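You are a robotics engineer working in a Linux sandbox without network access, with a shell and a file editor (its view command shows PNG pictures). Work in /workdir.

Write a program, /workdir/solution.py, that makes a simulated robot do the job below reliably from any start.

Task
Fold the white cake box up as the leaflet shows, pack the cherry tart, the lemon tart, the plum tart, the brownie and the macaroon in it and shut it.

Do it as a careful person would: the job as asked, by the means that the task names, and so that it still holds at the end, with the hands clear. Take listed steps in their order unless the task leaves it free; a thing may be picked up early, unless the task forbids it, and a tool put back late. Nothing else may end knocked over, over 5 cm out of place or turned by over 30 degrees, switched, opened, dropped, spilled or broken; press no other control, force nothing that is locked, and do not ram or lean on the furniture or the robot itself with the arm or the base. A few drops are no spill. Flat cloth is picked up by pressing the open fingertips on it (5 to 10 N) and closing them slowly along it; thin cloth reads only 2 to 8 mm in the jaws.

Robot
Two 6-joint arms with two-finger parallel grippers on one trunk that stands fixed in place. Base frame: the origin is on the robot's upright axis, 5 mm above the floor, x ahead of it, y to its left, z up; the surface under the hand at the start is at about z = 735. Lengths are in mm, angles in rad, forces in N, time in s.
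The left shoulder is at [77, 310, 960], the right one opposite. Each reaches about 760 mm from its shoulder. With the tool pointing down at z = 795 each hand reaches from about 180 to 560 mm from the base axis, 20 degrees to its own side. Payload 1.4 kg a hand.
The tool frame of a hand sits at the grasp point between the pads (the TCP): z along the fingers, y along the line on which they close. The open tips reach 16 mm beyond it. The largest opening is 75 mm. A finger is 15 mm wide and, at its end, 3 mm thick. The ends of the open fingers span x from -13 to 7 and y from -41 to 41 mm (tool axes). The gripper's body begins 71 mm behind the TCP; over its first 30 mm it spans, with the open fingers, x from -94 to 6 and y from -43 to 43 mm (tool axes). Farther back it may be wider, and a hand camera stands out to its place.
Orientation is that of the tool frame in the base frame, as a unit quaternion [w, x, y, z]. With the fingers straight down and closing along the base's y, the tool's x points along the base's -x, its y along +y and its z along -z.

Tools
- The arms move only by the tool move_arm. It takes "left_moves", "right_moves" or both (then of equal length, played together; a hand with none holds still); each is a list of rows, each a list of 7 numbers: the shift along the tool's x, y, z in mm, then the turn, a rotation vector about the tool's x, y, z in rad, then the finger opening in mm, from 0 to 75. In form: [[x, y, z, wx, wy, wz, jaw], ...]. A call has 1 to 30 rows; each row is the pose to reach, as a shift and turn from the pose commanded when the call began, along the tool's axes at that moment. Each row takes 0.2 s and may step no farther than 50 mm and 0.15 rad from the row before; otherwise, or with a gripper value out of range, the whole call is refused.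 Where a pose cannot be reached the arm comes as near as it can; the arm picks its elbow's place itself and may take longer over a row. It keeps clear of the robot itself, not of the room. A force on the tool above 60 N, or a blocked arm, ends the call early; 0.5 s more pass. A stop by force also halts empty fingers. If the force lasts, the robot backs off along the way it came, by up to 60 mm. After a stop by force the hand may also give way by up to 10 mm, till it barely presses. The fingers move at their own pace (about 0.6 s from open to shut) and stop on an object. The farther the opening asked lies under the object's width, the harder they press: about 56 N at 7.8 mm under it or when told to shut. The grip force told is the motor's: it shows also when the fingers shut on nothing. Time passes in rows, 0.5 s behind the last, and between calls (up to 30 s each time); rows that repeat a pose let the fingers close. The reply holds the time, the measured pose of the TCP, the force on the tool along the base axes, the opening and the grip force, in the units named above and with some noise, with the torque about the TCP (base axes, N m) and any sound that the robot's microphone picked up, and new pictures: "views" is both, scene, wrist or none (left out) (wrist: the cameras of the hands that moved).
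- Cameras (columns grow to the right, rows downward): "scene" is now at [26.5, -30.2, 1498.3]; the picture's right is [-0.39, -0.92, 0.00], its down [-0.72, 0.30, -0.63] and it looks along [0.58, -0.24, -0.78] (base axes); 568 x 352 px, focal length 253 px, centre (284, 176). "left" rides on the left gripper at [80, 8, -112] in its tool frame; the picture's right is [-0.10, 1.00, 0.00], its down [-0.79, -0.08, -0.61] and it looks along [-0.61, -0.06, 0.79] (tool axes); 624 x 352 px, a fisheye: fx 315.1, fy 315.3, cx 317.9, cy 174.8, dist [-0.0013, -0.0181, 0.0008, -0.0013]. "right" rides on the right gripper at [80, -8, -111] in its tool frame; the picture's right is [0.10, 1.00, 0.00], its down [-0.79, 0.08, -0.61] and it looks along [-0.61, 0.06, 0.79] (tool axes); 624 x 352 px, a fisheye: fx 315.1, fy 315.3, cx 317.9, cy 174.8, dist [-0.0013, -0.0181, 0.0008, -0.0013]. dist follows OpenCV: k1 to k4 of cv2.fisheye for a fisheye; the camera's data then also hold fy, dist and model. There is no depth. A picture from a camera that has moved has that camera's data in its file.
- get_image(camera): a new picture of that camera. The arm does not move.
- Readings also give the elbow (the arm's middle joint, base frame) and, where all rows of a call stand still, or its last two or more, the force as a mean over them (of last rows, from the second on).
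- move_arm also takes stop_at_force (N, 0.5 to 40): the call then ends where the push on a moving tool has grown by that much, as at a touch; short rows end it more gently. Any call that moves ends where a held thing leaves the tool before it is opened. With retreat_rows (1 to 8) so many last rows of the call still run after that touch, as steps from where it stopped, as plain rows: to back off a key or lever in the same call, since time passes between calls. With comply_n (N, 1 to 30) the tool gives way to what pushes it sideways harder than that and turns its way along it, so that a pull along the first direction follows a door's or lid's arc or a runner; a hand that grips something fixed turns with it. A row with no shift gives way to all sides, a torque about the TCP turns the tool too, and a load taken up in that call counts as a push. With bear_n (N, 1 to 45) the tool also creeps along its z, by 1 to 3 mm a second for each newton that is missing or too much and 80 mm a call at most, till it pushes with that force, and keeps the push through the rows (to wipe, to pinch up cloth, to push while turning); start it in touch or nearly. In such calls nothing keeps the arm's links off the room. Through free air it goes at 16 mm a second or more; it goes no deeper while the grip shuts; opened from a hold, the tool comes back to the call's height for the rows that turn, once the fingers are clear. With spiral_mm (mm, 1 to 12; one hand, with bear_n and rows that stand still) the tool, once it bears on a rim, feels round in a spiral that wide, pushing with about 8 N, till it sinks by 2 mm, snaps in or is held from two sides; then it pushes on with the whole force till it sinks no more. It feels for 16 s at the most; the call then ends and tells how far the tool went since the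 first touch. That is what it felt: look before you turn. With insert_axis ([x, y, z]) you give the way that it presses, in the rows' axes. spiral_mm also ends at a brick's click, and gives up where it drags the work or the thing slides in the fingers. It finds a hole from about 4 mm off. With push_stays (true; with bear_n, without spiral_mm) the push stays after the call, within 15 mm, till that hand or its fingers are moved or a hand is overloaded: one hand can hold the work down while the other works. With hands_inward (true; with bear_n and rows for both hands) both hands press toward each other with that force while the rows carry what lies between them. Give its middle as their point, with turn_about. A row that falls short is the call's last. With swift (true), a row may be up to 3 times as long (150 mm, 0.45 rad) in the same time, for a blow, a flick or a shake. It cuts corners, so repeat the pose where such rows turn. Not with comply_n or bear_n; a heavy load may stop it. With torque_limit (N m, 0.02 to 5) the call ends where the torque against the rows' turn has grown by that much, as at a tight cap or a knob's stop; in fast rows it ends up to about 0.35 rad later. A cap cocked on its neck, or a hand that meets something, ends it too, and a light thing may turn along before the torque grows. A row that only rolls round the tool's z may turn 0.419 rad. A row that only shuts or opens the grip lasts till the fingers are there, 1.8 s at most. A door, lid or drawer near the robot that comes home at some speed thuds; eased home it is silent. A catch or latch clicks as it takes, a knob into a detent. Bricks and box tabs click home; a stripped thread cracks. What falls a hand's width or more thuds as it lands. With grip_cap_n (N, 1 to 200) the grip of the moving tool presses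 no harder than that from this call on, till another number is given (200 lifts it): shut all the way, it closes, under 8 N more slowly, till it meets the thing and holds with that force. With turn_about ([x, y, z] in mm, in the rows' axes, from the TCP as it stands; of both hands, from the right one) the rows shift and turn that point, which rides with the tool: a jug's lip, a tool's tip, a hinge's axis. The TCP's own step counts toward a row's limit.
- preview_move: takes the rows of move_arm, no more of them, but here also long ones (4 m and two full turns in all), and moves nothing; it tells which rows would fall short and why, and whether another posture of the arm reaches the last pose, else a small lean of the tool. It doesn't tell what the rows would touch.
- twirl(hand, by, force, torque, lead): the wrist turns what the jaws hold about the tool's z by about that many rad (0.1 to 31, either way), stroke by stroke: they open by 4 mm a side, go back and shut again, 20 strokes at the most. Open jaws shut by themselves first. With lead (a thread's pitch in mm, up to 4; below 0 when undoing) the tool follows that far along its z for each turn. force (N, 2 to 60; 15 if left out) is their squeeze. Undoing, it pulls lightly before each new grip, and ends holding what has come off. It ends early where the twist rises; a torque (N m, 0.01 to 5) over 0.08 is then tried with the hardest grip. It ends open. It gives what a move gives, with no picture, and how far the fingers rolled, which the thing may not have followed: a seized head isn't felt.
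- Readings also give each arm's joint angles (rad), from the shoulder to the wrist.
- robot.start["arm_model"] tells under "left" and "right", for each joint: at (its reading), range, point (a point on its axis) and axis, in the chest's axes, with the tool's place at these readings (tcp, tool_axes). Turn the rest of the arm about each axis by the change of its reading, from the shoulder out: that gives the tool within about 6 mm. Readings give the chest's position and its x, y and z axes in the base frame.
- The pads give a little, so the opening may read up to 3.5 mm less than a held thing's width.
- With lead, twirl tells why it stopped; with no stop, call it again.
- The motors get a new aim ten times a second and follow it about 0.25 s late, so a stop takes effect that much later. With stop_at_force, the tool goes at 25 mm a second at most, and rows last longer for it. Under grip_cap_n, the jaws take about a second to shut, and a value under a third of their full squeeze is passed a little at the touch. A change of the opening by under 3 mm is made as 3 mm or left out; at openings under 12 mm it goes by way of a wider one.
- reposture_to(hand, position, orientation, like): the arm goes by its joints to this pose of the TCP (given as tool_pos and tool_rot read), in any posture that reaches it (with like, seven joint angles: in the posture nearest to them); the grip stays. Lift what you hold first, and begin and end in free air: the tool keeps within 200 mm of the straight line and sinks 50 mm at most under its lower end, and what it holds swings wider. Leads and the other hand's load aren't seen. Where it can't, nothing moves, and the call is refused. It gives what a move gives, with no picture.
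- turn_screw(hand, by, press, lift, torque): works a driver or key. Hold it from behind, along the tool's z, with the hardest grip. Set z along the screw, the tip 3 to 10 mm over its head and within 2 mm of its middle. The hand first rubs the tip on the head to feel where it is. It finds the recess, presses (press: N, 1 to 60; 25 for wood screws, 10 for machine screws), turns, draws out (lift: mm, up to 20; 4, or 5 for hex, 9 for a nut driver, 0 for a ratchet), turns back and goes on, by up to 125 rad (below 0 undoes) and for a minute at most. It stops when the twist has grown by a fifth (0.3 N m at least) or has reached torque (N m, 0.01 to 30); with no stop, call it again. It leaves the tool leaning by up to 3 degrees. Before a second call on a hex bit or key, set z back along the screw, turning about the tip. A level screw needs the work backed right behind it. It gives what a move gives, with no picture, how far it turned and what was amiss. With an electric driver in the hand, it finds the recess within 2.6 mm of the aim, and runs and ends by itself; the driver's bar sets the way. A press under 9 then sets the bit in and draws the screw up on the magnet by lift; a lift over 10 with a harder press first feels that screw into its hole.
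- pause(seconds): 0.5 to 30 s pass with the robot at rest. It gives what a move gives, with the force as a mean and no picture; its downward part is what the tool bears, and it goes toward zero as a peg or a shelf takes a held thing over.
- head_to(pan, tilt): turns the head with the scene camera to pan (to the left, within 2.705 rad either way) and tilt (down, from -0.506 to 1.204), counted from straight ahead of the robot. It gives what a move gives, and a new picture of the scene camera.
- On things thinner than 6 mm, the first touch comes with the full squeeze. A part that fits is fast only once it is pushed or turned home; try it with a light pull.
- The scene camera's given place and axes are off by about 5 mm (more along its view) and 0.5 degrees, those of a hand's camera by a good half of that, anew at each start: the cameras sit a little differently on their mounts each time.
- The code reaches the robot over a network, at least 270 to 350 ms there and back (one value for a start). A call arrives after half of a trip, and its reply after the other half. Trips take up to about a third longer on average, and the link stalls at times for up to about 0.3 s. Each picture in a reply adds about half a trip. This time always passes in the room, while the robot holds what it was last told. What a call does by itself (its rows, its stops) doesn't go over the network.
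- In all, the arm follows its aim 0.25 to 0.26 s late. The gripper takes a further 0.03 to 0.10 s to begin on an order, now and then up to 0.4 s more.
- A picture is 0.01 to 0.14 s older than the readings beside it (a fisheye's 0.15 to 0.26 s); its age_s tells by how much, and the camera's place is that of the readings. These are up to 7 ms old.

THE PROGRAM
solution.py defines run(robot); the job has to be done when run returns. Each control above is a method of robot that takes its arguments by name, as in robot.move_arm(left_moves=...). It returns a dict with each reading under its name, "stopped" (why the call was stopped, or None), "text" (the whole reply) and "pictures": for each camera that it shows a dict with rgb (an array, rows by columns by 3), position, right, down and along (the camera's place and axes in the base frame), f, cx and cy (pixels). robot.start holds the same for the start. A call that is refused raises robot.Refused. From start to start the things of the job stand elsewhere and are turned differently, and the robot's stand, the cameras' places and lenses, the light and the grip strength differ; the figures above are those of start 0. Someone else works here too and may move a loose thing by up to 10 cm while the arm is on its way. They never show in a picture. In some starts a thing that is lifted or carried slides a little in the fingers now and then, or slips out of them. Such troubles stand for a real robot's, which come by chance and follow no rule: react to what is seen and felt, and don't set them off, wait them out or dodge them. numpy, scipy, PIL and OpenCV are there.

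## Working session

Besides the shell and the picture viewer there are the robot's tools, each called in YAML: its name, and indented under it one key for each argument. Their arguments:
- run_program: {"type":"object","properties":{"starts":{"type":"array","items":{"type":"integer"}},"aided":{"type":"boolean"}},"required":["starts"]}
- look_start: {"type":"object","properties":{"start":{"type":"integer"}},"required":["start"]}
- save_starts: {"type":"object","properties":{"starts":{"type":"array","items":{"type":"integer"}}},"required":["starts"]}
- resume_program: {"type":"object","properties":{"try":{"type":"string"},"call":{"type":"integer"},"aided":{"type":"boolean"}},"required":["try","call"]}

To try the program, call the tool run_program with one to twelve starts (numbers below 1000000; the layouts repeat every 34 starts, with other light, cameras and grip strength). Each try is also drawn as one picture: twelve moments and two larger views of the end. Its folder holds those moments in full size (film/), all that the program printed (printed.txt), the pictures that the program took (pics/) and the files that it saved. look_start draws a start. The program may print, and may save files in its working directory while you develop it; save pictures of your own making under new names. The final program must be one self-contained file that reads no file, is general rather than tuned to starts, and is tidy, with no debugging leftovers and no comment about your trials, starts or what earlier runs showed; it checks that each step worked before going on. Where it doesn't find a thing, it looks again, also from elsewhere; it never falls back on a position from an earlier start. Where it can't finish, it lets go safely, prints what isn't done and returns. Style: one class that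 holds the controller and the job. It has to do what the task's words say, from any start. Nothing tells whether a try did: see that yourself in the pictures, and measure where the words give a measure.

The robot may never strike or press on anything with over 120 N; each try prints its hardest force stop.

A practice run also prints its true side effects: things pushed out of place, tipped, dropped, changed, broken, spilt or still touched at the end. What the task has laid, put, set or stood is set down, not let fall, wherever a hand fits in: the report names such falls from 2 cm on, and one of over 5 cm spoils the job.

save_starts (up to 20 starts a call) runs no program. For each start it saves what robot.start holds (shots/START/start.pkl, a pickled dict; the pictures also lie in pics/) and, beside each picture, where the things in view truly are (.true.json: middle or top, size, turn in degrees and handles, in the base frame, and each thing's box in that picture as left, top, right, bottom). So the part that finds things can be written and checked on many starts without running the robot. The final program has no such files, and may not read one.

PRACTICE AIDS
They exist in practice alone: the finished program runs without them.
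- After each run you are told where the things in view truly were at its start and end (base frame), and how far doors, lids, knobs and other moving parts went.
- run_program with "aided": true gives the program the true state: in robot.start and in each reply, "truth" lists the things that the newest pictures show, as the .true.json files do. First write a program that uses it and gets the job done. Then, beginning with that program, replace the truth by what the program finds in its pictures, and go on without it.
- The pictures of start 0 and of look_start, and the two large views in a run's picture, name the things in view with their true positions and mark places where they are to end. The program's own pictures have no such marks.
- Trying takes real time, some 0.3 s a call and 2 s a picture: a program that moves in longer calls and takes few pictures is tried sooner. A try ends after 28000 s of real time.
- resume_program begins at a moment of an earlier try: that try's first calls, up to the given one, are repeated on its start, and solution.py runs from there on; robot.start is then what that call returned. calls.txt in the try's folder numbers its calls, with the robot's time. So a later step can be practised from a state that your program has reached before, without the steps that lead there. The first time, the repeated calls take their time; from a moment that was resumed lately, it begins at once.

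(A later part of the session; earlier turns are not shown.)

View /tmp/b.png

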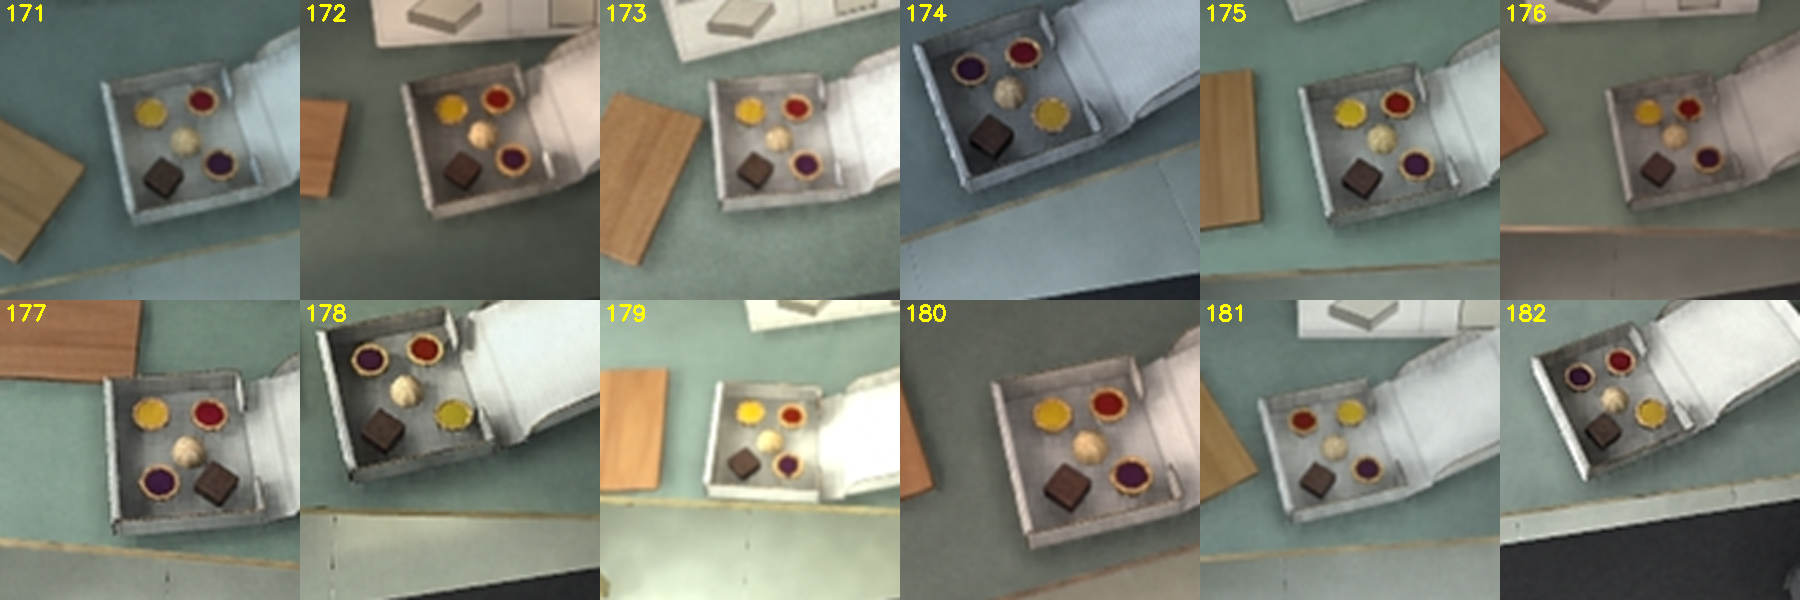

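View /tmp/a.png

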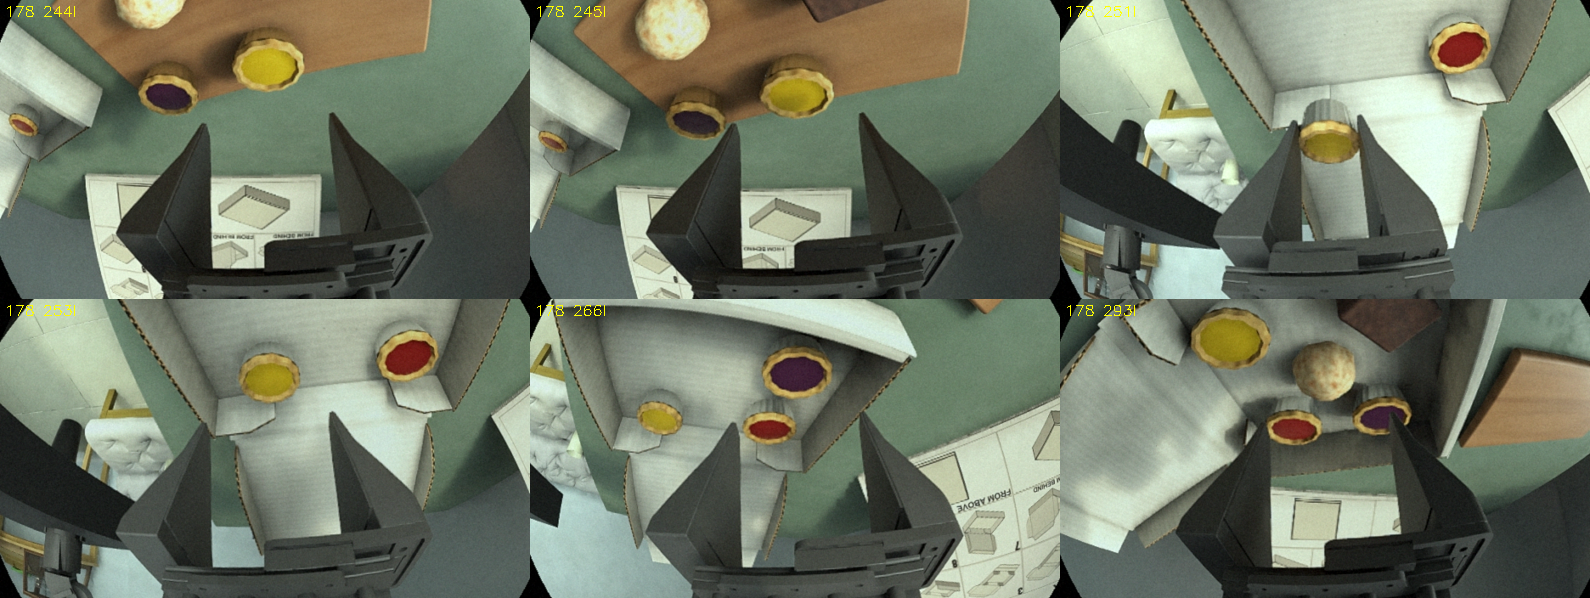

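```bash
cd /workdir/dev; sed -n 1,125p p7_shut.py; grep -n "^PASTRIES" -B8 -A8 p0_head.py | cut -c1-170; grep -n -E "^(BERTHS|UNDER_LID|CARRY|BOARD)" p0_head.py; cat e_grip5.py
```

```text
    # ------------------------------------------------------------------ shutting

    def behind(self, stance, point, lean=60, force=(0, 0), finger=1):
        """The lower (1) or upper (-1) fingertip of a wide open hand at a point (out, up) from the back crease."""
        return self.fingertip(self.crease('back'), stance, point, -lean, 75, force, finger * 37.5)

    def before(self, stance, point):
        """The tip of a shut hand at a point (out, up) from the front crease."""
        return self.fingertip(self.crease('front'), stance, point, -45, 0)

    def tucking(self, stance, point, force=(0, 0)):
        """The outer fingertip at a point (out, up) from the front crease, the inner one placed to keep the lid down."""
        return self.fingertip(self.crease('front'), stance, point, -28, 36, force, 18)

    def on_lid(self, stance, height, jaw, press=0.):
        """The inner fingertip at a height over the front of the lid, the outer one clear of it."""
        return self.fingertip(self.crease('front'), stance, (-46, height), -10, jaw, (0, -press), -jaw / 2)

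    def lid_ways(self, stance):
        """The upper finger swings the lid over while the lower one comes to stand behind the box; the hand leaves."""
        at = partial(self.behind, stance)
        arc = finer([(190, np.clip(self.angle('back') + .8 * self.angle('lid') - 8, 23, 62)), (170, 62), (80, 90)], 5)
        swing = [self.behind(stance._replace(pitch=stance.pitch + 14), polar(*arc[0]) + [45, z], finger=-1) for z in (25, 0)]
        swing += [at(polar(*point), finger=-1) for point in arc]
        swing += [at((18, 8), force=(-1.5, 0)), at((2, 5), force=(-2, -1.5)), at((2, 2), force=(-2, -4))._replace(speed=30),
                  at((2, 2), force=(-2, -18)), at((2, 2), 50, (-2, -18))]
        return swing, [at((2, 2), 52), at((20, 30), 55), at((50, 90), 50), at((90, 130), 45)]

    def shut_stances(self):
        """Stances at the front and at the back of the box, for when the board is empty."""
        points, chosen = np.vstack([self.scenery['standing'], self.scenery['board'] - 20 * UP]), {}

        def front_ways(front):
            return [self.before(front, (12, 24)), self.before(front, (35, 130)),
                    self.tucking(front, (-20, 165)), self.tucking(front, (-15, 46)), self.on_lid(front, 39, 70), self.on_lid(front, 80, 70)]

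        def room(rear):
            swing, leave = self.lid_ways(rear)
            least = self.room('right', [*swing[::3], swing[-1], leave[-1]], points)
            if least > 0:
                own, chosen[rear] = self.roomiest(self.stances(['left'], [0], (8, 18, 28, 0)),
                                                  lambda front: self.room('left', front_ways(front), points, swing[-1]))
                least = min(least, own)
            return least

        least, rear = self.roomiest(self.stances(['right'], [0], (12, 0, 22, 28)), room)
        return least, (chosen.get(rear), rear)

    def on_flap(self, distance, off=0.):
        """The point (out, up) from the front crease that lies off the flap's outer face, at a distance from its crease."""
        point = [0, PANELS['flap'][1][1] + distance, -off]
        return apply(inverse(self.crease('front')) @ self.box() @ self.panel_poses()['flap'], point)[1:]

    def tucking_tips(self):
        """Where (out, up) from the front crease the left hand's inner and outer fingertip are."""
        both = TIP + np.outer([-.5, .5], [0, self.goal['left'].jaw, 0])
        return np.array(sorted(apply(inverse(self.crease('front')) @ self.tool('left'), both)[:, 1:].tolist()))

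    def tuck(self, stance):
        """One finger bends the flap in behind the front wall, while the other keeps the lid down."""
        at, lid = partial(self.tucking, stance), partial(self.on_lid, stance)
        over = np.maximum(self.on_flap(21, 25), self.on_flap(0))
        down = [at(point, force) for point, force in (((-14, 112), (-.5, -.6)), ((-13, 85), (-2, -.8))) if point[1] < over[1] - 28]
        self.move(left=[at((35, over[1])), at(over), at(self.on_flap(21)), *down], speed=60)
        for push in range(3, 9):
            reply = self.move(left=[at((-16, 66), (-push, -.8))], speed=40, hold=3, views='both')
            self.loosen(8, 2, back=(86, 2), lid=(78, 3), flap=(88, 12))
            self.see(reply)
            root = self.on_flap(0)
            if (root + LENGTH['flap'] * unit(self.tucking_tips()[1] - root))[0] < -11.5:
                break
        else:
            raise Trouble('the flap did not bend far enough')
        for press in np.arange(2, 8, 1.2):
            self.move(left=[at((-13, 45), (-push, -press))], speed=30, hold=3)
            if self.tucking_tips()[0, 1] < 63.5:
                break
        else:
            raise Trouble('the flap did not go in behind the front wall')
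        self.move(left=[lid(60, 36, 1.5), *[lid(60, 70, 1.5)] * 3], speed=50)

    def press_lid(self, stance):
        """The finger on the lid presses it home, and rises for a look; again if it was not felt to go right down."""
        lid = partial(self.on_lid, stance, jaw=70)
        for again in range(3):
            if again:
                self.move(left=[lid(130), lid(70)], speed=80)
            for press in (6, 9):
                self.move(left=[lid(39, press=press)], speed=50, hold=3)
                height = self.tucking_tips()[0, 1]
                if height < 42:
                    break
            self.loosen(6, 2, back=(87, 2), lid=(95, 2), flap=(84, 5))
            self.see(self.move(left=[lid(39), lid(130), self.before(stance, (60, 130))], speed=70, hold=6, views='both'), 'lid')
            if height < 44 or not self.lid_level(14):
                break
        if not self.lid_level(9):
            raise Trouble('the lid did not go right down')

    def bring_down(self, front, rear):
        """One hand swings the lid over and stops the box; the other tucks the flap in."""
        at = partial(self.before, front)
        self.park(*HANDS)
        self.hover('right', lambda: self.lid_ways(rear)[0][0], 'scene')
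        self.hover('left', lambda: at((25, 60)))
        stop, (swing, leave) = [at((25, 60)), at((12, 24)), at((2, 24))], self.lid_ways(rear)
        self.move(left=stop, speed=60, hold=1)
        try:
            self.move(right=swing, speed=60, hold=2)
            self.loosen(6, 2, back=(90, 2), lid=(65, 5))
            self.see(self.move(left=[at((10, 26)), at((38, 70)), at((35, 130))], speed=80, hold=2, views='both'))
            self.tuck(front)
            self.press_lid(front)
        except Trouble:
            self.loosen(40, 8, back=(47, 6), lid=(SET * (self.angle('lid') - FLEX), 10), flap=(58, 8))
            self.move(left=[self.tucking(front, (45, 150))._replace(jaw=70.), at((60, 110)), *stop], speed=80)
            self.move(right=swing[::-1], speed=60)
            raise
        self.loosen(back=(87, 2), lid=(95, 2))
        self.see(self.move(right=leave, left=[self.goal['left']], speed=80, hold=8, views='both'), 'back', 'lid')

    def lid_level(self, within=5):
        return self.angle('back') > 80 and abs(self.angle('back') + self.angle('lid') - 182) < within

214-    """Points round a body, from its rings (radius, height)."""
215-    return np.array([[*polar(radius, (k + .5) * 360 / sides), z] for radius, z in rings for k in range(sides)])
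216-
217-
218-# For each pastry its width, the height at which to grip it, whether it is brittle, its body and the part of it
219-# that shows its own colour.
220-Pastry = namedtuple('Pastry', 'width waist brittle body face')
221-TART = Pastry(46, 10, False, turned_body((19, 0), (23, 20)), turned_body((17, 20)))
222:PASTRIES = {'cherry tart': TART, 'lemon tart': TART, 'plum tart': TART,
223-            'brownie': Pastry(40, 11, False, *[turned_body((28, 0), (28, 24), sides=4)] * 2),
224-            'macaroon': Pastry(42, 6, True, *[turned_body((20, 0), (21, 6), (18, 16), (10, 23), (1, 25))] * 2)}
225-
226-# The thickness of their board, and the height at which they are carried.
227-BOARD, CARRY = 12., 62.
228-
229-# Places (u, v) for them in the box, and the room there.
230-BERTHS = [(-48, 41), (-48, -30), (48, 41), (48, -30), (0, 6), (0, 46), (0, -35), (-52, 6), (52, 6)]
227:BOARD, CARRY = 12., 62.
230:BERTHS = [(-48, 41), (-48, -30), (48, 41), (48, -30), (0, 6), (0, 46), (0, -35), (-52, 6), (52, 6)]
231:UNDER_LID = [(-87, -73), (87, -73), (87, 88), (-87, 88)]
def jaws(s,h,seq,cap):
    s.goal[h]=s.goal[h]._replace(jaw=float(seq[-1]))
    r=s.call('move_arm',grip_cap_n=cap,**{h+'_moves':[[0.]*6+[float(j)] for j in seq]})
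    t=f"{r[h+'_gripper_width']:.1f}:{r[h+'_grasp_force']:.1f}"
    if r['stopped']:
        way=s.goal[h]; s.note_halt(HANDS); r=s.move(**{h:[way]}); t+=f"*{r[h+'_grasp_force']:.1f}"
    return t
def exp(s):
    s.survey(); s.draw_board()
    s.berth=lambda hand,kind: np.r_[400,60*(1 if hand=='left' else -1),s.x[2]+50]
    s.set_jaws=lambda *a: None; s.holds=lambda *a: True
    plan={'cherry tart':1,'lemon tart':2,'plum tart':3.5,'brownie':1}; line=[]
    for kind,cap in plan.items():
        out=[]; j=0
        try:
            h,start,end=s.take(kind); W=PASTRIES[kind].width; at=partial(s.gripping,start); home=s.goal[h]
            t0=s.reading['t']; out.append(jaws(s,h,[0]*10,cap)); out.append(f"t{s.reading['t']-t0:.1f}"); out.append(jaws(s,h,[0]*2,cap))
            s.call('get_image',camera=h); c0=np.array(s.truth[kind]['centre']); T0=s.tool(h)
            def rel(): return f"{np.linalg.norm((apply(inverse(s.tool(h)),s.truth[kind]['centre'])-apply(inverse(T0),c0))[[0,2]]):.0f}"
            side=at(30,j); side=side._replace(pose=pose(p=[-60,-60,0])@side.pose)
            r=s.move(**{h:[at(30,j),side,at(30,j),side,at(30,j)]},speed=110,hold=1,views='wrist'); out.append(f"{r[h+'_gripper_width']}:{r[h+'_grasp_force']}({rel()})")
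            s.move(**{h:[at(10,j),at(-2,j)._replace(speed=25)]},speed=80,hold=1)
            s.move(**{h:[at(0,W+12)]*6},speed=80,views='wrist'); s.move(**{h:[at(52,70)]},speed=80,views='wrist')
            line+=out+['|']
        except Trouble as t: line+=out+['LOST |']; s.failed('x',t)
    s.say('@',*line); s.park(*HANDS); s.call('head_to',pan=2.6,tilt=-.4)
```

```bash
cd /workdir/dev; cat > e_g6.py <<'E'
def exp(s):
    s.survey(); s.park(*HANDS); s.find_pastries(s.views(s.call('get_image',camera='scene')['pictures'])[0])
    s.berth=lambda hand,kind: np.r_[400,60*(1 if hand=='left' else -1),s.x[2]+50]
    for kind,n in {'cherry tart':20,'lemon tart':20,'plum tart':20}.items():
        out=[]
        try:
            h,start,end=s.take(kind); W=PASTRIES[kind].width; at=partial(s.gripping,start)
            for k in range(n):
                s.set_jaws(h,W+24,1,200); t=s.reading['t']; s.set_jaws(h,0,10,1)
                out.append(f"{s.reading[h+'_gripper_width']:.1f}:{s.reading[h+'_grasp_force']:.1f}:{s.reading['t']-t:.1f}")
            s.move(**{h:[at(0,W+12)]*6+[at(52,70)]},speed=80,views='wrist')
        except Trouble as t: s.failed('x',t)
        s.say('@',kind,*out)
    s.park(*HANDS); s.call('head_to',pan=2.6,tilt=-.4)
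E
./mk.sh dev/e_g6.py; ./nt.sh 175_151 255 330 | grep -vE "see" | cut -c1-150 | head -40
```

```text
256 lemon tart in [428. -135.] err [-8. -1. -4. 0.] tilt 0
256 PACK THE PLUM TART (left (374 74 758 -30 35 0 10) (342 -217 750 -90 35 0 10)) room 27 cpu 0
259 plum tart at [372. 76.] err [-8. -2. -5. 0.] tilt 0
260 plum tart at [373. 75.] err [-7. -3. -6. 0.] tilt 0
264 grip 3 0.0 43.2 0.9
267 plum tart in [343. -218.] err [-10. -5. -1. 0.] tilt 0
267 PACK THE BROWNIE (left (434 209 759 29 25 0 11) (338 -147 750 -60 25 0 11)) room 30 cpu 0
271 brownie at [429. 210.] err [-7. -2. -9. -1.] tilt 0
272 brownie at [431. 206.] err [-5. -6. -10. -1.] tilt 0
275 grip 2 0.0 34.9 0.8
278 brownie in [341. -154.] err [-6. -7. -5. -1.] tilt 0
278 PACK THE MACAROON (left (360 156 759 -30 44 0 6) (391 -217 749 -15 44 0 6)) room 23 cpu 0
281 macaroon at [353. 159.] err [-10. 0. -1. 0.] tilt 0
282 macaroon at [353. 159.] err [-10. -0. -2. 0.] tilt 0
292 grip 9 41.3 40.3 2.1
295 macaroon in [397. -219.] err [-9. -4. 2. 0.] tilt 0
295 SHUT THE LID (l+1/0/8 r-1/0/28) room 27 cpu 0
314 END t 1220 cpu 114
```

run_program:
  starts: [178,151,174]
  aided: true

```text
start 178: the program ran to its end; ended at 453 s after 152 calls; force stops 0; side effects: none; picture: runs/184_start178/film.png
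truly, at the start (base frame, mm): white cake box middle [514.0, -183.0, 751.0], turned 151.0 degrees; cherry tart middle [535.0, 235.0, 772.0], turned 88.0 degrees; white cake box inside top [514.0, -185.0, 752.0], turned 151.0 degrees; lemon tart middle [531.0, 155.0, 772.0], turned 125.0 degrees; plum tart middle [527.0, 75.0, 772.0], turned 162.0 degrees; brownie middle [459.0, 203.0, 773.0], turned 96.0 degrees; macaroon middle [454.0, 113.0, 774.0], turned 88.0 degrees; white cake box right side middle [412.0, -126.0, 751.0], turned to 0.0 degrees (shut 90.0, open 0.0); white cake box right back ear middle [361.0, -220.0, 751.0], turned to 0.0 degrees (shut 90.0, open 0.0); white cake box right front ear middle [465.0, -31.0, 751.0], turned to 0.0 degrees (shut 90.0, open 0.0); white cake box right lid wing middle [318.0, -316.0, 751.0], turned to 0.0 degrees (shut 90.0, open 0.0); white cake box back wall middle [463.0, -277.0, 751.0], turned to -0.0 degrees (shut 90.0, open 0.0); white cake box front wall middle [566.0, -89.0, 751.0], turned to -0.0 degrees (shut 90.0, open 0.0); white cake box wall top middle [578.0, -68.0, 751.0], turned to -0.0 degrees (shut 90.0, open 0.0); cooling board middle [494.0, 156.0, 755.0], turned 178.0 degrees; white cake box inner wall middle [589.0, -48.0, 751.0], turned to 0.0 degrees (shut 90.0, open 0.0)
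truly, at the end (base frame, mm): white cake box middle [514.0, -183.0, 751.0], turned 151.0 degrees; cherry tart middle [535.0, 235.0, 772.0], turned 87.0 degrees; white cake box inside top [514.0, -185.0, 752.0], turned 151.0 degrees; lemon tart middle [531.0, 157.0, 772.0], turned 124.0 degrees; plum tart middle [528.0, 75.0, 772.0], turned 161.0 degrees; brownie middle [459.0, 203.0, 773.0], turned 96.0 degrees; macaroon middle [454.0, 113.0, 774.0], turned 88.0 degrees; white cake box lid flap middle [366.0, -452.0, 751.0], turned to 0.0 degrees (shut 90.0, open 0.0); white cake box right lid wing middle [318.0, -316.0, 751.0], turned to 0.0 degrees (shut 90.0, open 0.0); white cake box lid middle [413.0, -366.0, 751.0], turned to 0.0 degrees (shut 90.0, open 0.0); white cake box left lid wing middle [506.0, -421.0, 751.0], turned to 0.0 degrees (shut 90.0, open 0.0); white cake box right back ear middle [361.0, -220.0, 751.0], turned to 0.0 degrees (shut 90.0, open 0.0); white cake box back wall middle [463.0, -277.0, 751.0], turned to -0.0 degrees (shut 90.0, open 0.0); white cake box left back ear middle [565.0, -333.0, 751.0], turned to 0.0 degrees (shut 90.0, open 0.0)
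truly, parts that move: white cake box right side turns from 90 (shut) to 0 (open) degrees: 0 at the start, 0 to 0 on the way, 0 at the end; white cake box right back ear turns from 90 (shut) to 0 (open) degrees: 0 at the start, 0 to 0 on the way, 0 at the end; white cake box right front ear turns from 90 (shut) to 0 (open) degrees: 0 at the start, 0 to 0 on the way, 0 at the end; white cake box right lid wing turns from 90 (shut) to 0 (open) degrees: 0 at the start, 0 to 0 on the way, 0 at the end; white cake box back wall turns from 90 (shut) to 0 (open) degrees: -0 at the start, -0 to -0 on the way, -0 at the end; white cake box front wall turns from 90 (shut) to 0 (open) degrees: -0 at the start, -0 to -0 on the way, -0 at the end; white cake box wall top turns from 90 (shut) to 0 (open) degrees: -0 at the start, -0 to -0 on the way, -0 at the end; white cake box inner wall turns from 90 (shut) to 0 (open) degrees: 0 at the start, 0 to 0 on the way, 0 at the end

start 151: the program ran to its end; ended at 459 s after 152 calls; force stops 0; side effects: none; picture: runs/184_start151/film.png
truly, at the start (base frame, mm): white cake box middle [378.0, -174.0, 751.0], turned 145.0 degrees; cherry tart middle [509.0, 173.0, 772.0], turned 37.0 degrees; white cake box inside top [377.0, -175.0, 752.0], turned 145.0 degrees; lemon tart middle [444.0, 126.0, 772.0], turned 74.0 degrees; plum tart middle [380.0, 78.0, 772.0], turned 111.0 degrees; brownie middle [436.0, 212.0, 773.0], turned 45.0 degrees; macaroon middle [363.0, 158.0, 774.0], turned 37.0 degrees; white cake box right side middle [282.0, -107.0, 751.0], turned to 0.0 degrees (shut 90.0, open 0.0); white cake box right front ear middle [345.0, -18.0, 751.0], turned to 0.0 degrees (shut 90.0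, open 0.0); white cake box front wall middle [439.0, -86.0, 751.0], turned to -0.0 degrees (shut 90.0, open 0.0); white cake box right back ear middle [221.0, -194.0, 751.0], turned to 0.0 degrees (shut 90.0, open 0.0); white cake box wall top middle [453.0, -67.0, 751.0], turned to -0.0 degrees (shut 90.0, open 0.0); white cake box inner wall middle [467.0, -47.0, 751.0], turned to 0.0 degrees (shut 90.0, open 0.0); white cake box back wall middle [316.0, -262.0, 751.0], turned to -0.0 degrees (shut 90.0, open 0.0); white cake box left side middle [474.0, -241.0, 751.0], turned to 0.0 degrees (shut 90.0, open 0.0); white cake box left front ear middle [536.0, -152.0, 751.0], turned to 0.0 degrees (shut 90.0, open 0.0)
truly, at the end (base frame, mm): white cake box middle [378.0, -174.0, 751.0], turned 145.0 degrees; cherry tart middle [510.0, 173.0, 772.0], turned 39.0 degrees; white cake box inside top [377.0, -175.0, 752.0], turned 145.0 degrees; lemon tart middle [448.0, 127.0, 772.0], turned 71.0 degrees; plum tart middle [381.0, 79.0, 772.0], turned 113.0 degrees; brownie middle [436.0, 212.0, 773.0], turned 45.0 degrees; macaroon middle [363.0, 158.0, 774.0], turned 37.0 degrees; white cake box lid flap middle [202.0, -425.0, 751.0], turned to 0.0 degrees (shut 90.0, open 0.0); white cake box left lid wing middle [344.0, -409.0, 751.0], turned to 0.0 degrees (shut 90.0, open 0.0); white cake box lid middle [258.0, -345.0, 751.0], turned to 0.0 degrees (shut 90.0, open 0.0); white cake box right lid wing middle [168.0, -286.0, 751.0], turned to 0.0 degrees (shut 90.0, open 0.0); white cake box left back ear middle [412.0, -328.0, 751.0], turned to 0.0 degrees (shut 90.0, open 0.0); white cake box back wall middle [316.0, -262.0, 751.0], turned to -0.0 degrees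 (shut 90.0, open 0.0); white cake box right back ear middle [221.0, -194.0, 751.0], turned to 0.0 degrees (shut 90.0, open 0.0); white cake box left side middle [474.0, -241.0, 751.0], turned to 0.0 degrees (shut 90.0, open 0.0); cooling board middle [422.0, 155.0, 755.0], turned 127.0 degrees
truly, parts that move: white cake box right side turns from 90 (shut) to 0 (open) degrees: 0 at the start, 0 to 0 on the way, 0 at the end; white cake box right front ear turns from 90 (shut) to 0 (open) degrees: 0 at the start, 0 to 0 on the way, 0 at the end; white cake box front wall turns from 90 (shut) to 0 (open) degrees: -0 at the start, -0 to -0 on the way, -0 at the end; white cake box right back ear turns from 90 (shut) to 0 (open) degrees: 0 at the start, 0 to 0 on the way, 0 at the end; white cake box wall top turns from 90 (shut) to 0 (open) degrees: -0 at the start, -0 to -0 on the way, -0 at the end; white cake box inner wall turns from 90 (shut) to 0 (open) degrees: 0 at the start, 0 to 0 on the way, 0 at the end; white cake box back wall turns from 90 (shut) to 0 (open) degrees: -0 at the start, -0 to -0 on the way, -0 at the end; white cake box left side turns from 90 (shut) to 0 (open) degrees: 0 at the start, 0 to 0 on the way, 0 at the end

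start 174: the program ran to its end; ended at 441 s after 151 calls; force stops 0; side effects: none; picture: runs/184_start174/film.png
truly, at the start (base frame, mm): white cake box middle [488.0, -15.0, 742.0], turned 171.0 degrees; cherry tart middle [450.0, 364.0, 763.0], turned 177.0 degrees; white cake box inside top [488.0, -17.0, 743.0], turned 171.0 degrees; lemon tart middle [530.0, 359.0, 763.0], turned -146.0 degrees; plum tart middle [609.0, 355.0, 763.0], turned -109.0 degrees; brownie middle [481.0, 288.0, 764.0], turned -175.0 degrees; macaroon middle [571.0, 282.0, 765.0], turned 177.0 degrees; white cake box right side middle [372.0, 4.0, 742.0], turned to 0.0 degrees (shut 90.0, open 0.0); white cake box right back ear middle [355.0, -102.0, 742.0], turned to 0.0 degrees (shut 90.0, open 0.0); white cake box right front ear middle [390.0, 111.0, 742.0], turned to 0.0 degrees (shut 90.0, open 0.0); white cake box right lid wing middle [348.0, -207.0, 742.0], turned to 0.0 degrees (shut 90.0, open 0.0); white cake box back wall middle [471.0, -121.0, 742.0], turned to -0.0 degrees (shut 90.0, open 0.0); white cake box front wall middle [505.0, 91.0, 742.0], turned to -0.0 degrees (shut 90.0, open 0.0); cooling board middle [528.0, 322.0, 746.0], turned -93.0 degrees; white cake box wall top middle [509.0, 114.0, 742.0], turned to -0.0 degrees (shut 90.0, open 0.0); white cake box inner wall middle [513.0, 137.0, 742.0], turned to 0.0 degrees (shut 90.0, open 0.0)
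truly, at the end (base frame, mm): white cake box middle [488.0, -15.0, 742.0], turned 171.0 degrees; cherry tart middle [450.0, 364.0, 763.0], turned 179.0 degrees; white cake box inside top [488.0, -17.0, 743.0], turned 171.0 degrees; lemon tart middle [530.0, 360.0, 763.0], turned -147.0 degrees; plum tart middle [609.0, 357.0, 763.0], turned -108.0 degrees; brownie middle [481.0, 287.0, 764.0], turned -175.0 degrees; macaroon middle [571.0, 282.0, 765.0], turned 177.0 degrees; white cake box lid flap middle [439.0, -318.0, 742.0], turned to 0.0 degrees (shut 90.0, open 0.0); white cake box right lid wing middle [348.0, -207.0, 742.0], turned to 0.0 degrees (shut 90.0, open 0.0); cooling board middle [528.0, 322.0, 746.0], turned -93.0 degrees; white cake box lid middle [454.0, -222.0, 742.0], turned to 0.0 degrees (shut 90.0, open 0.0)
truly, parts that move: white cake box right side turns from 90 (shut) to 0 (open) degrees: 0 at the start, 0 to 0 on the way, 0 at the end; white cake box right back ear turns from 90 (shut) to 0 (open) degrees: 0 at the start, 0 to 0 on the way, 0 at the end; white cake box right front ear turns from 90 (shut) to 0 (open) degrees: 0 at the start, 0 to 0 on the way, 0 at the end; white cake box right lid wing turns from 90 (shut) to 0 (open) degrees: 0 at the start, 0 to 0 on the way, 0 at the end; white cake box back wall turns from 90 (shut) to 0 (open) degrees: -0 at the start, -0 to -0 on the way, -0 at the end; white cake box front wall turns from 90 (shut) to 0 (open) degrees: -0 at the start, -0 to -0 on the way, -0 at the end; white cake box wall top turns from 90 (shut) to 0 (open) degrees: -0 at the start, -0 to -0 on the way, -0 at the end; white cake box inner wall turns from 90 (shut) to 0 (open) degrees: 0 at the start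, 0 to 0 on the way, 0 at the end
```

```bash
cd /workdir/dev; for n in 178 151 174; do W=330 ./nt.sh 184_$n | grep -E "@|FAIL|grip|!!" | head -12; done
```

```text
 15 grip 2 0.0 41.3 2.1
 56 @ cherry tart 42.7:1.0:4.5 42.9:1.4:4.6 41.3:1.9:4.4 43.5:1.3:4.6 42.9:0.8:4.6 43.2:0.8:4.7 43.2:1.1:4.6 43.5:0.7:4.4 43.5:0.8:4.6 42.9:0.7:4.4 43.2:1.4:4.4 43.2:1.1:4.4 43.5:0.8:4.5 42.9:1.0:4.6 42.9:0.8:4.6 43.2:1.0:4.7 43.2:0.7:4.7 43.5:0.8:4.6 42.9:0.2:4.4 43.2:0.8:4.4
 62 grip 3 0.0 40.2 2.0
103 @ lemon tart 43.5:0.4:4.5 41.9:2.1:4.3 43.2:1.1:4.7 40.5:2.9:4.4 43.5:1.1:4.6 42.1:1.7:4.4 43.2:0.9:4.4 43.5:1.2:4.6 41.9:2.1:4.4 43.2:0.8:4.6 43.5:0.6:4.4 43.5:1.2:4.4 42.1:1.7:4.5 43.2:1.1:4.3 43.5:1.0:4.6 40.0:3.0:4.5 43.2:1.7:4.4 43.5:1.1:4.4 43.5:0.9:4.7 42.1:1.6:4.6
109 grip 3 0.0 43.2 0.9
150 @ plum tart 41.6:1.9:4.5 42.9:1.2:4.7 45.1:1.1:4.4 45.1:1.3:4.4 45.4:1.2:4.6 43.7:1.1:4.5 42.9:1.1:4.5 43.2:1.3:4.7 45.4:1.6:4.4 42.7:1.2:4.6 44.8:1.1:4.4 43.2:1.6:4.6 43.5:0.8:4.5 43.5:1.3:4.7 44.8:1.3:4.4 43.2:1.1:4.6 43.2:1.0:4.7 43.5:1.6:4.6 42.7:1.2:4.5 42.9:1.0:4.7
 15 grip 3 0.0 43.2 0.5
 56 @ cherry tart 43.2:0.1:4.6 43.6:0.8:4.7 43.6:0.6:4.7 41.8:1.3:4.5 43.2:1.1:4.7 41.4:1.5:4.6 41.8:0.9:4.5 42.8:0.4:4.7 43.2:1.1:4.7 43.2:0.5:4.8 43.6:0.7:4.7 38.2:2.7:4.5 43.2:0.5:4.5 41.8:1.4:4.7 39.6:2.6:4.4 42.8:0.7:4.7 43.2:0.8:4.7 43.2:0.2:4.5 43.2:0.4:4.7 43.6:0.6:4.7
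 62 grip 3 0.0 38.9 2.9
103 @ lemon tart 42.8:0.7:4.5 42.8:0.8:4.7 43.2:1.2:4.7 43.2:0.6:4.7 40.0:1.8:4.5 42.8:0.5:4.5 41.4:1.3:4.5 38.9:3.2:4.7 43.2:0.9:4.6 43.6:1.0:4.6 43.6:0.6:4.7 42.8:0.9:4.6 42.8:0.5:4.7 42.8:0.6:4.7 38.5:2.8:4.5 39.2:2.1:5.0 42.8:1.3:4.7 42.8:1.0:4.6 43.2:0.8:4.7 43.2:1.0:4.7
109 grip 3 0.0 40.7 1.7
150 @ plum tart 42.8:0.7:4.7 43.2:1.0:4.6 43.2:0.4:4.7 43.6:0.8:4.7 41.8:1.6:4.4 42.8:1.4:4.5 43.2:0.6:4.7 43.2:0.4:4.7 43.6:0.7:4.6 43.6:0.7:4.5 41.8:0.9:4.3 40.3:2.2:4.5 43.6:1.1:4.7 43.6:0.8:4.6 41.8:1.5:4.5 42.8:0.6:4.7 43.2:0.8:4.5 43.2:0.5:4.5 43.6:1.1:4.7 38.9:2.6:4.7
 14 grip 2 0.0 43.7 3.6
 55 @ cherry tart 42.4:5.7:4.7 45.6:0.5:4.2 42.2:6.0:4.7 45.6:0.6:4.4 42.2:5.7:5.0 43.9:3.0:4.6 45.2:1.2:4.4 43.9:3.2:4.6 43.6:3.2:4.4 42.2:6.7:4.4 45.6:0.5:4.4 42.4:5.9:4.9 42.0:6.9:4.2 43.9:2.8:4.5 43.6:3.8:4.6 42.6:5.5:4.9 43.6:3.4:4.6 41.9:6.7:4.9 43.9:2.9:4.6 45.1:1.1:4.4
 60 grip 2 0.0 45.2 1.1
101 @ lemon tart 43.8:2.8:4.4 43.4:3.9:4.4 43.9:2.7:4.6 43.6:3.0:4.4 43.3:3.8:4.4 43.9:3.2:4.5 43.6:3.4:4.4 43.3:3.9:4.6 43.8:3.2:4.6 43.6:3.4:4.6 44.7:1.2:4.4 43.4:3.2:4.5 43.9:2.6:4.6 43.6:4.2:4.4 43.3:3.9:4.4 43.8:2.9:4.6 43.6:3.5:4.5 43.3:4.5:4.6 43.8:3.1:4.6 43.4:3.3:4.5
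108 grip 4 0.0 43.9 2.6
149 @ plum tart 43.7:3.1:4.3 42.8:5.5:4.4 42.8:4.6:4.2 42.8:5.1:4.4 45.1:2.1:4.6 43.8:3.7:4.4 42.8:5.5:4.4 42.8:5.2:4.3 43.6:4.1:4.4 42.0:6.8:4.2 43.9:2.8:4.5 43.6:3.5:4.6 45.8:0.3:4.2 42.8:5.4:4.2 42.8:5.1:4.3 43.6:3.6:4.4 41.5:7.7:4.7 43.7:3.2:4.4 42.6:5.3:4.4 42.8:4.8:4.4
```

```bash
cd /workdir && md5sum solution.py dev/final_2.py && cp solution.py dev/last_dev_build.py && cp dev/final_2.py solution.py && md5sum solution.py && wc -l solution.py && ls dev | head -100 && ls runs | tail -5
```

```text
d667fcb6754fe3091903cf8473ccd03f  solution.py
f170481c09e9fe85b0b1c7ad264e9771  dev/final_2.py
f170481c09e9fe85b0b1c7ad264e9771  solution.py
2375 solution.py
an1.py
an2.py
an3.py
an4.py
an5.py
an6.py
an7.py
an8.py
an_arms.py
base0.py
bx.py
c.py
cam.py
dbg.py
e_dent.py
e_dr.py
e_ear.py
e_ear2.py
e_flat.py
e_g6.py
e_grip.py
e_grip2.py
e_grip3.py
e_grip4.py
e_grip5.py
e_half.py
e_l0.py
e_l1.py
e_mu.py
e_part.py
e_pr.py
e_r1.py
e_roll.py
e_se.py
e_shut.py
e_sq.py
e_stub.py
e_var.py
e_x.py
earsim.py
ed.py
en.py
ends.py
er.py
exp.py
exp1.py
exp_arms.py
exp_click.py
exp_horn.py
exp_lift.py
exp_lift2.py
exp_pack.py
exp_roll.py
exp_shut.py
exp_stroke.py
exp_stroke2.py
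exp_tuck.py
fake.py
fin.sh
final_1.py
final_2.py
fk.sh
fl.py
fs.py
ga.py
gp.py
gq.py
gr.py
gs.py
gv.py
gw.py
inside.py
jt.py
kin.py
last_dev_build.py
lib.py
logs.py
lp.py
ls.py
ls2.py
mac.py
map.py
mk.sh
mont.py
mv.py
nt.sh
old
old_p1.txt
ortho.py
ov.py
p0_head.py
p1_arm.py
p2_see.py
p3_survey.py
p4_fold.py
p5_plan.py
p6_pack.py
p7_shut.py
p8_job.py
part.sh
183_start181
183_start182
184_start151
184_start174
184_start178
```

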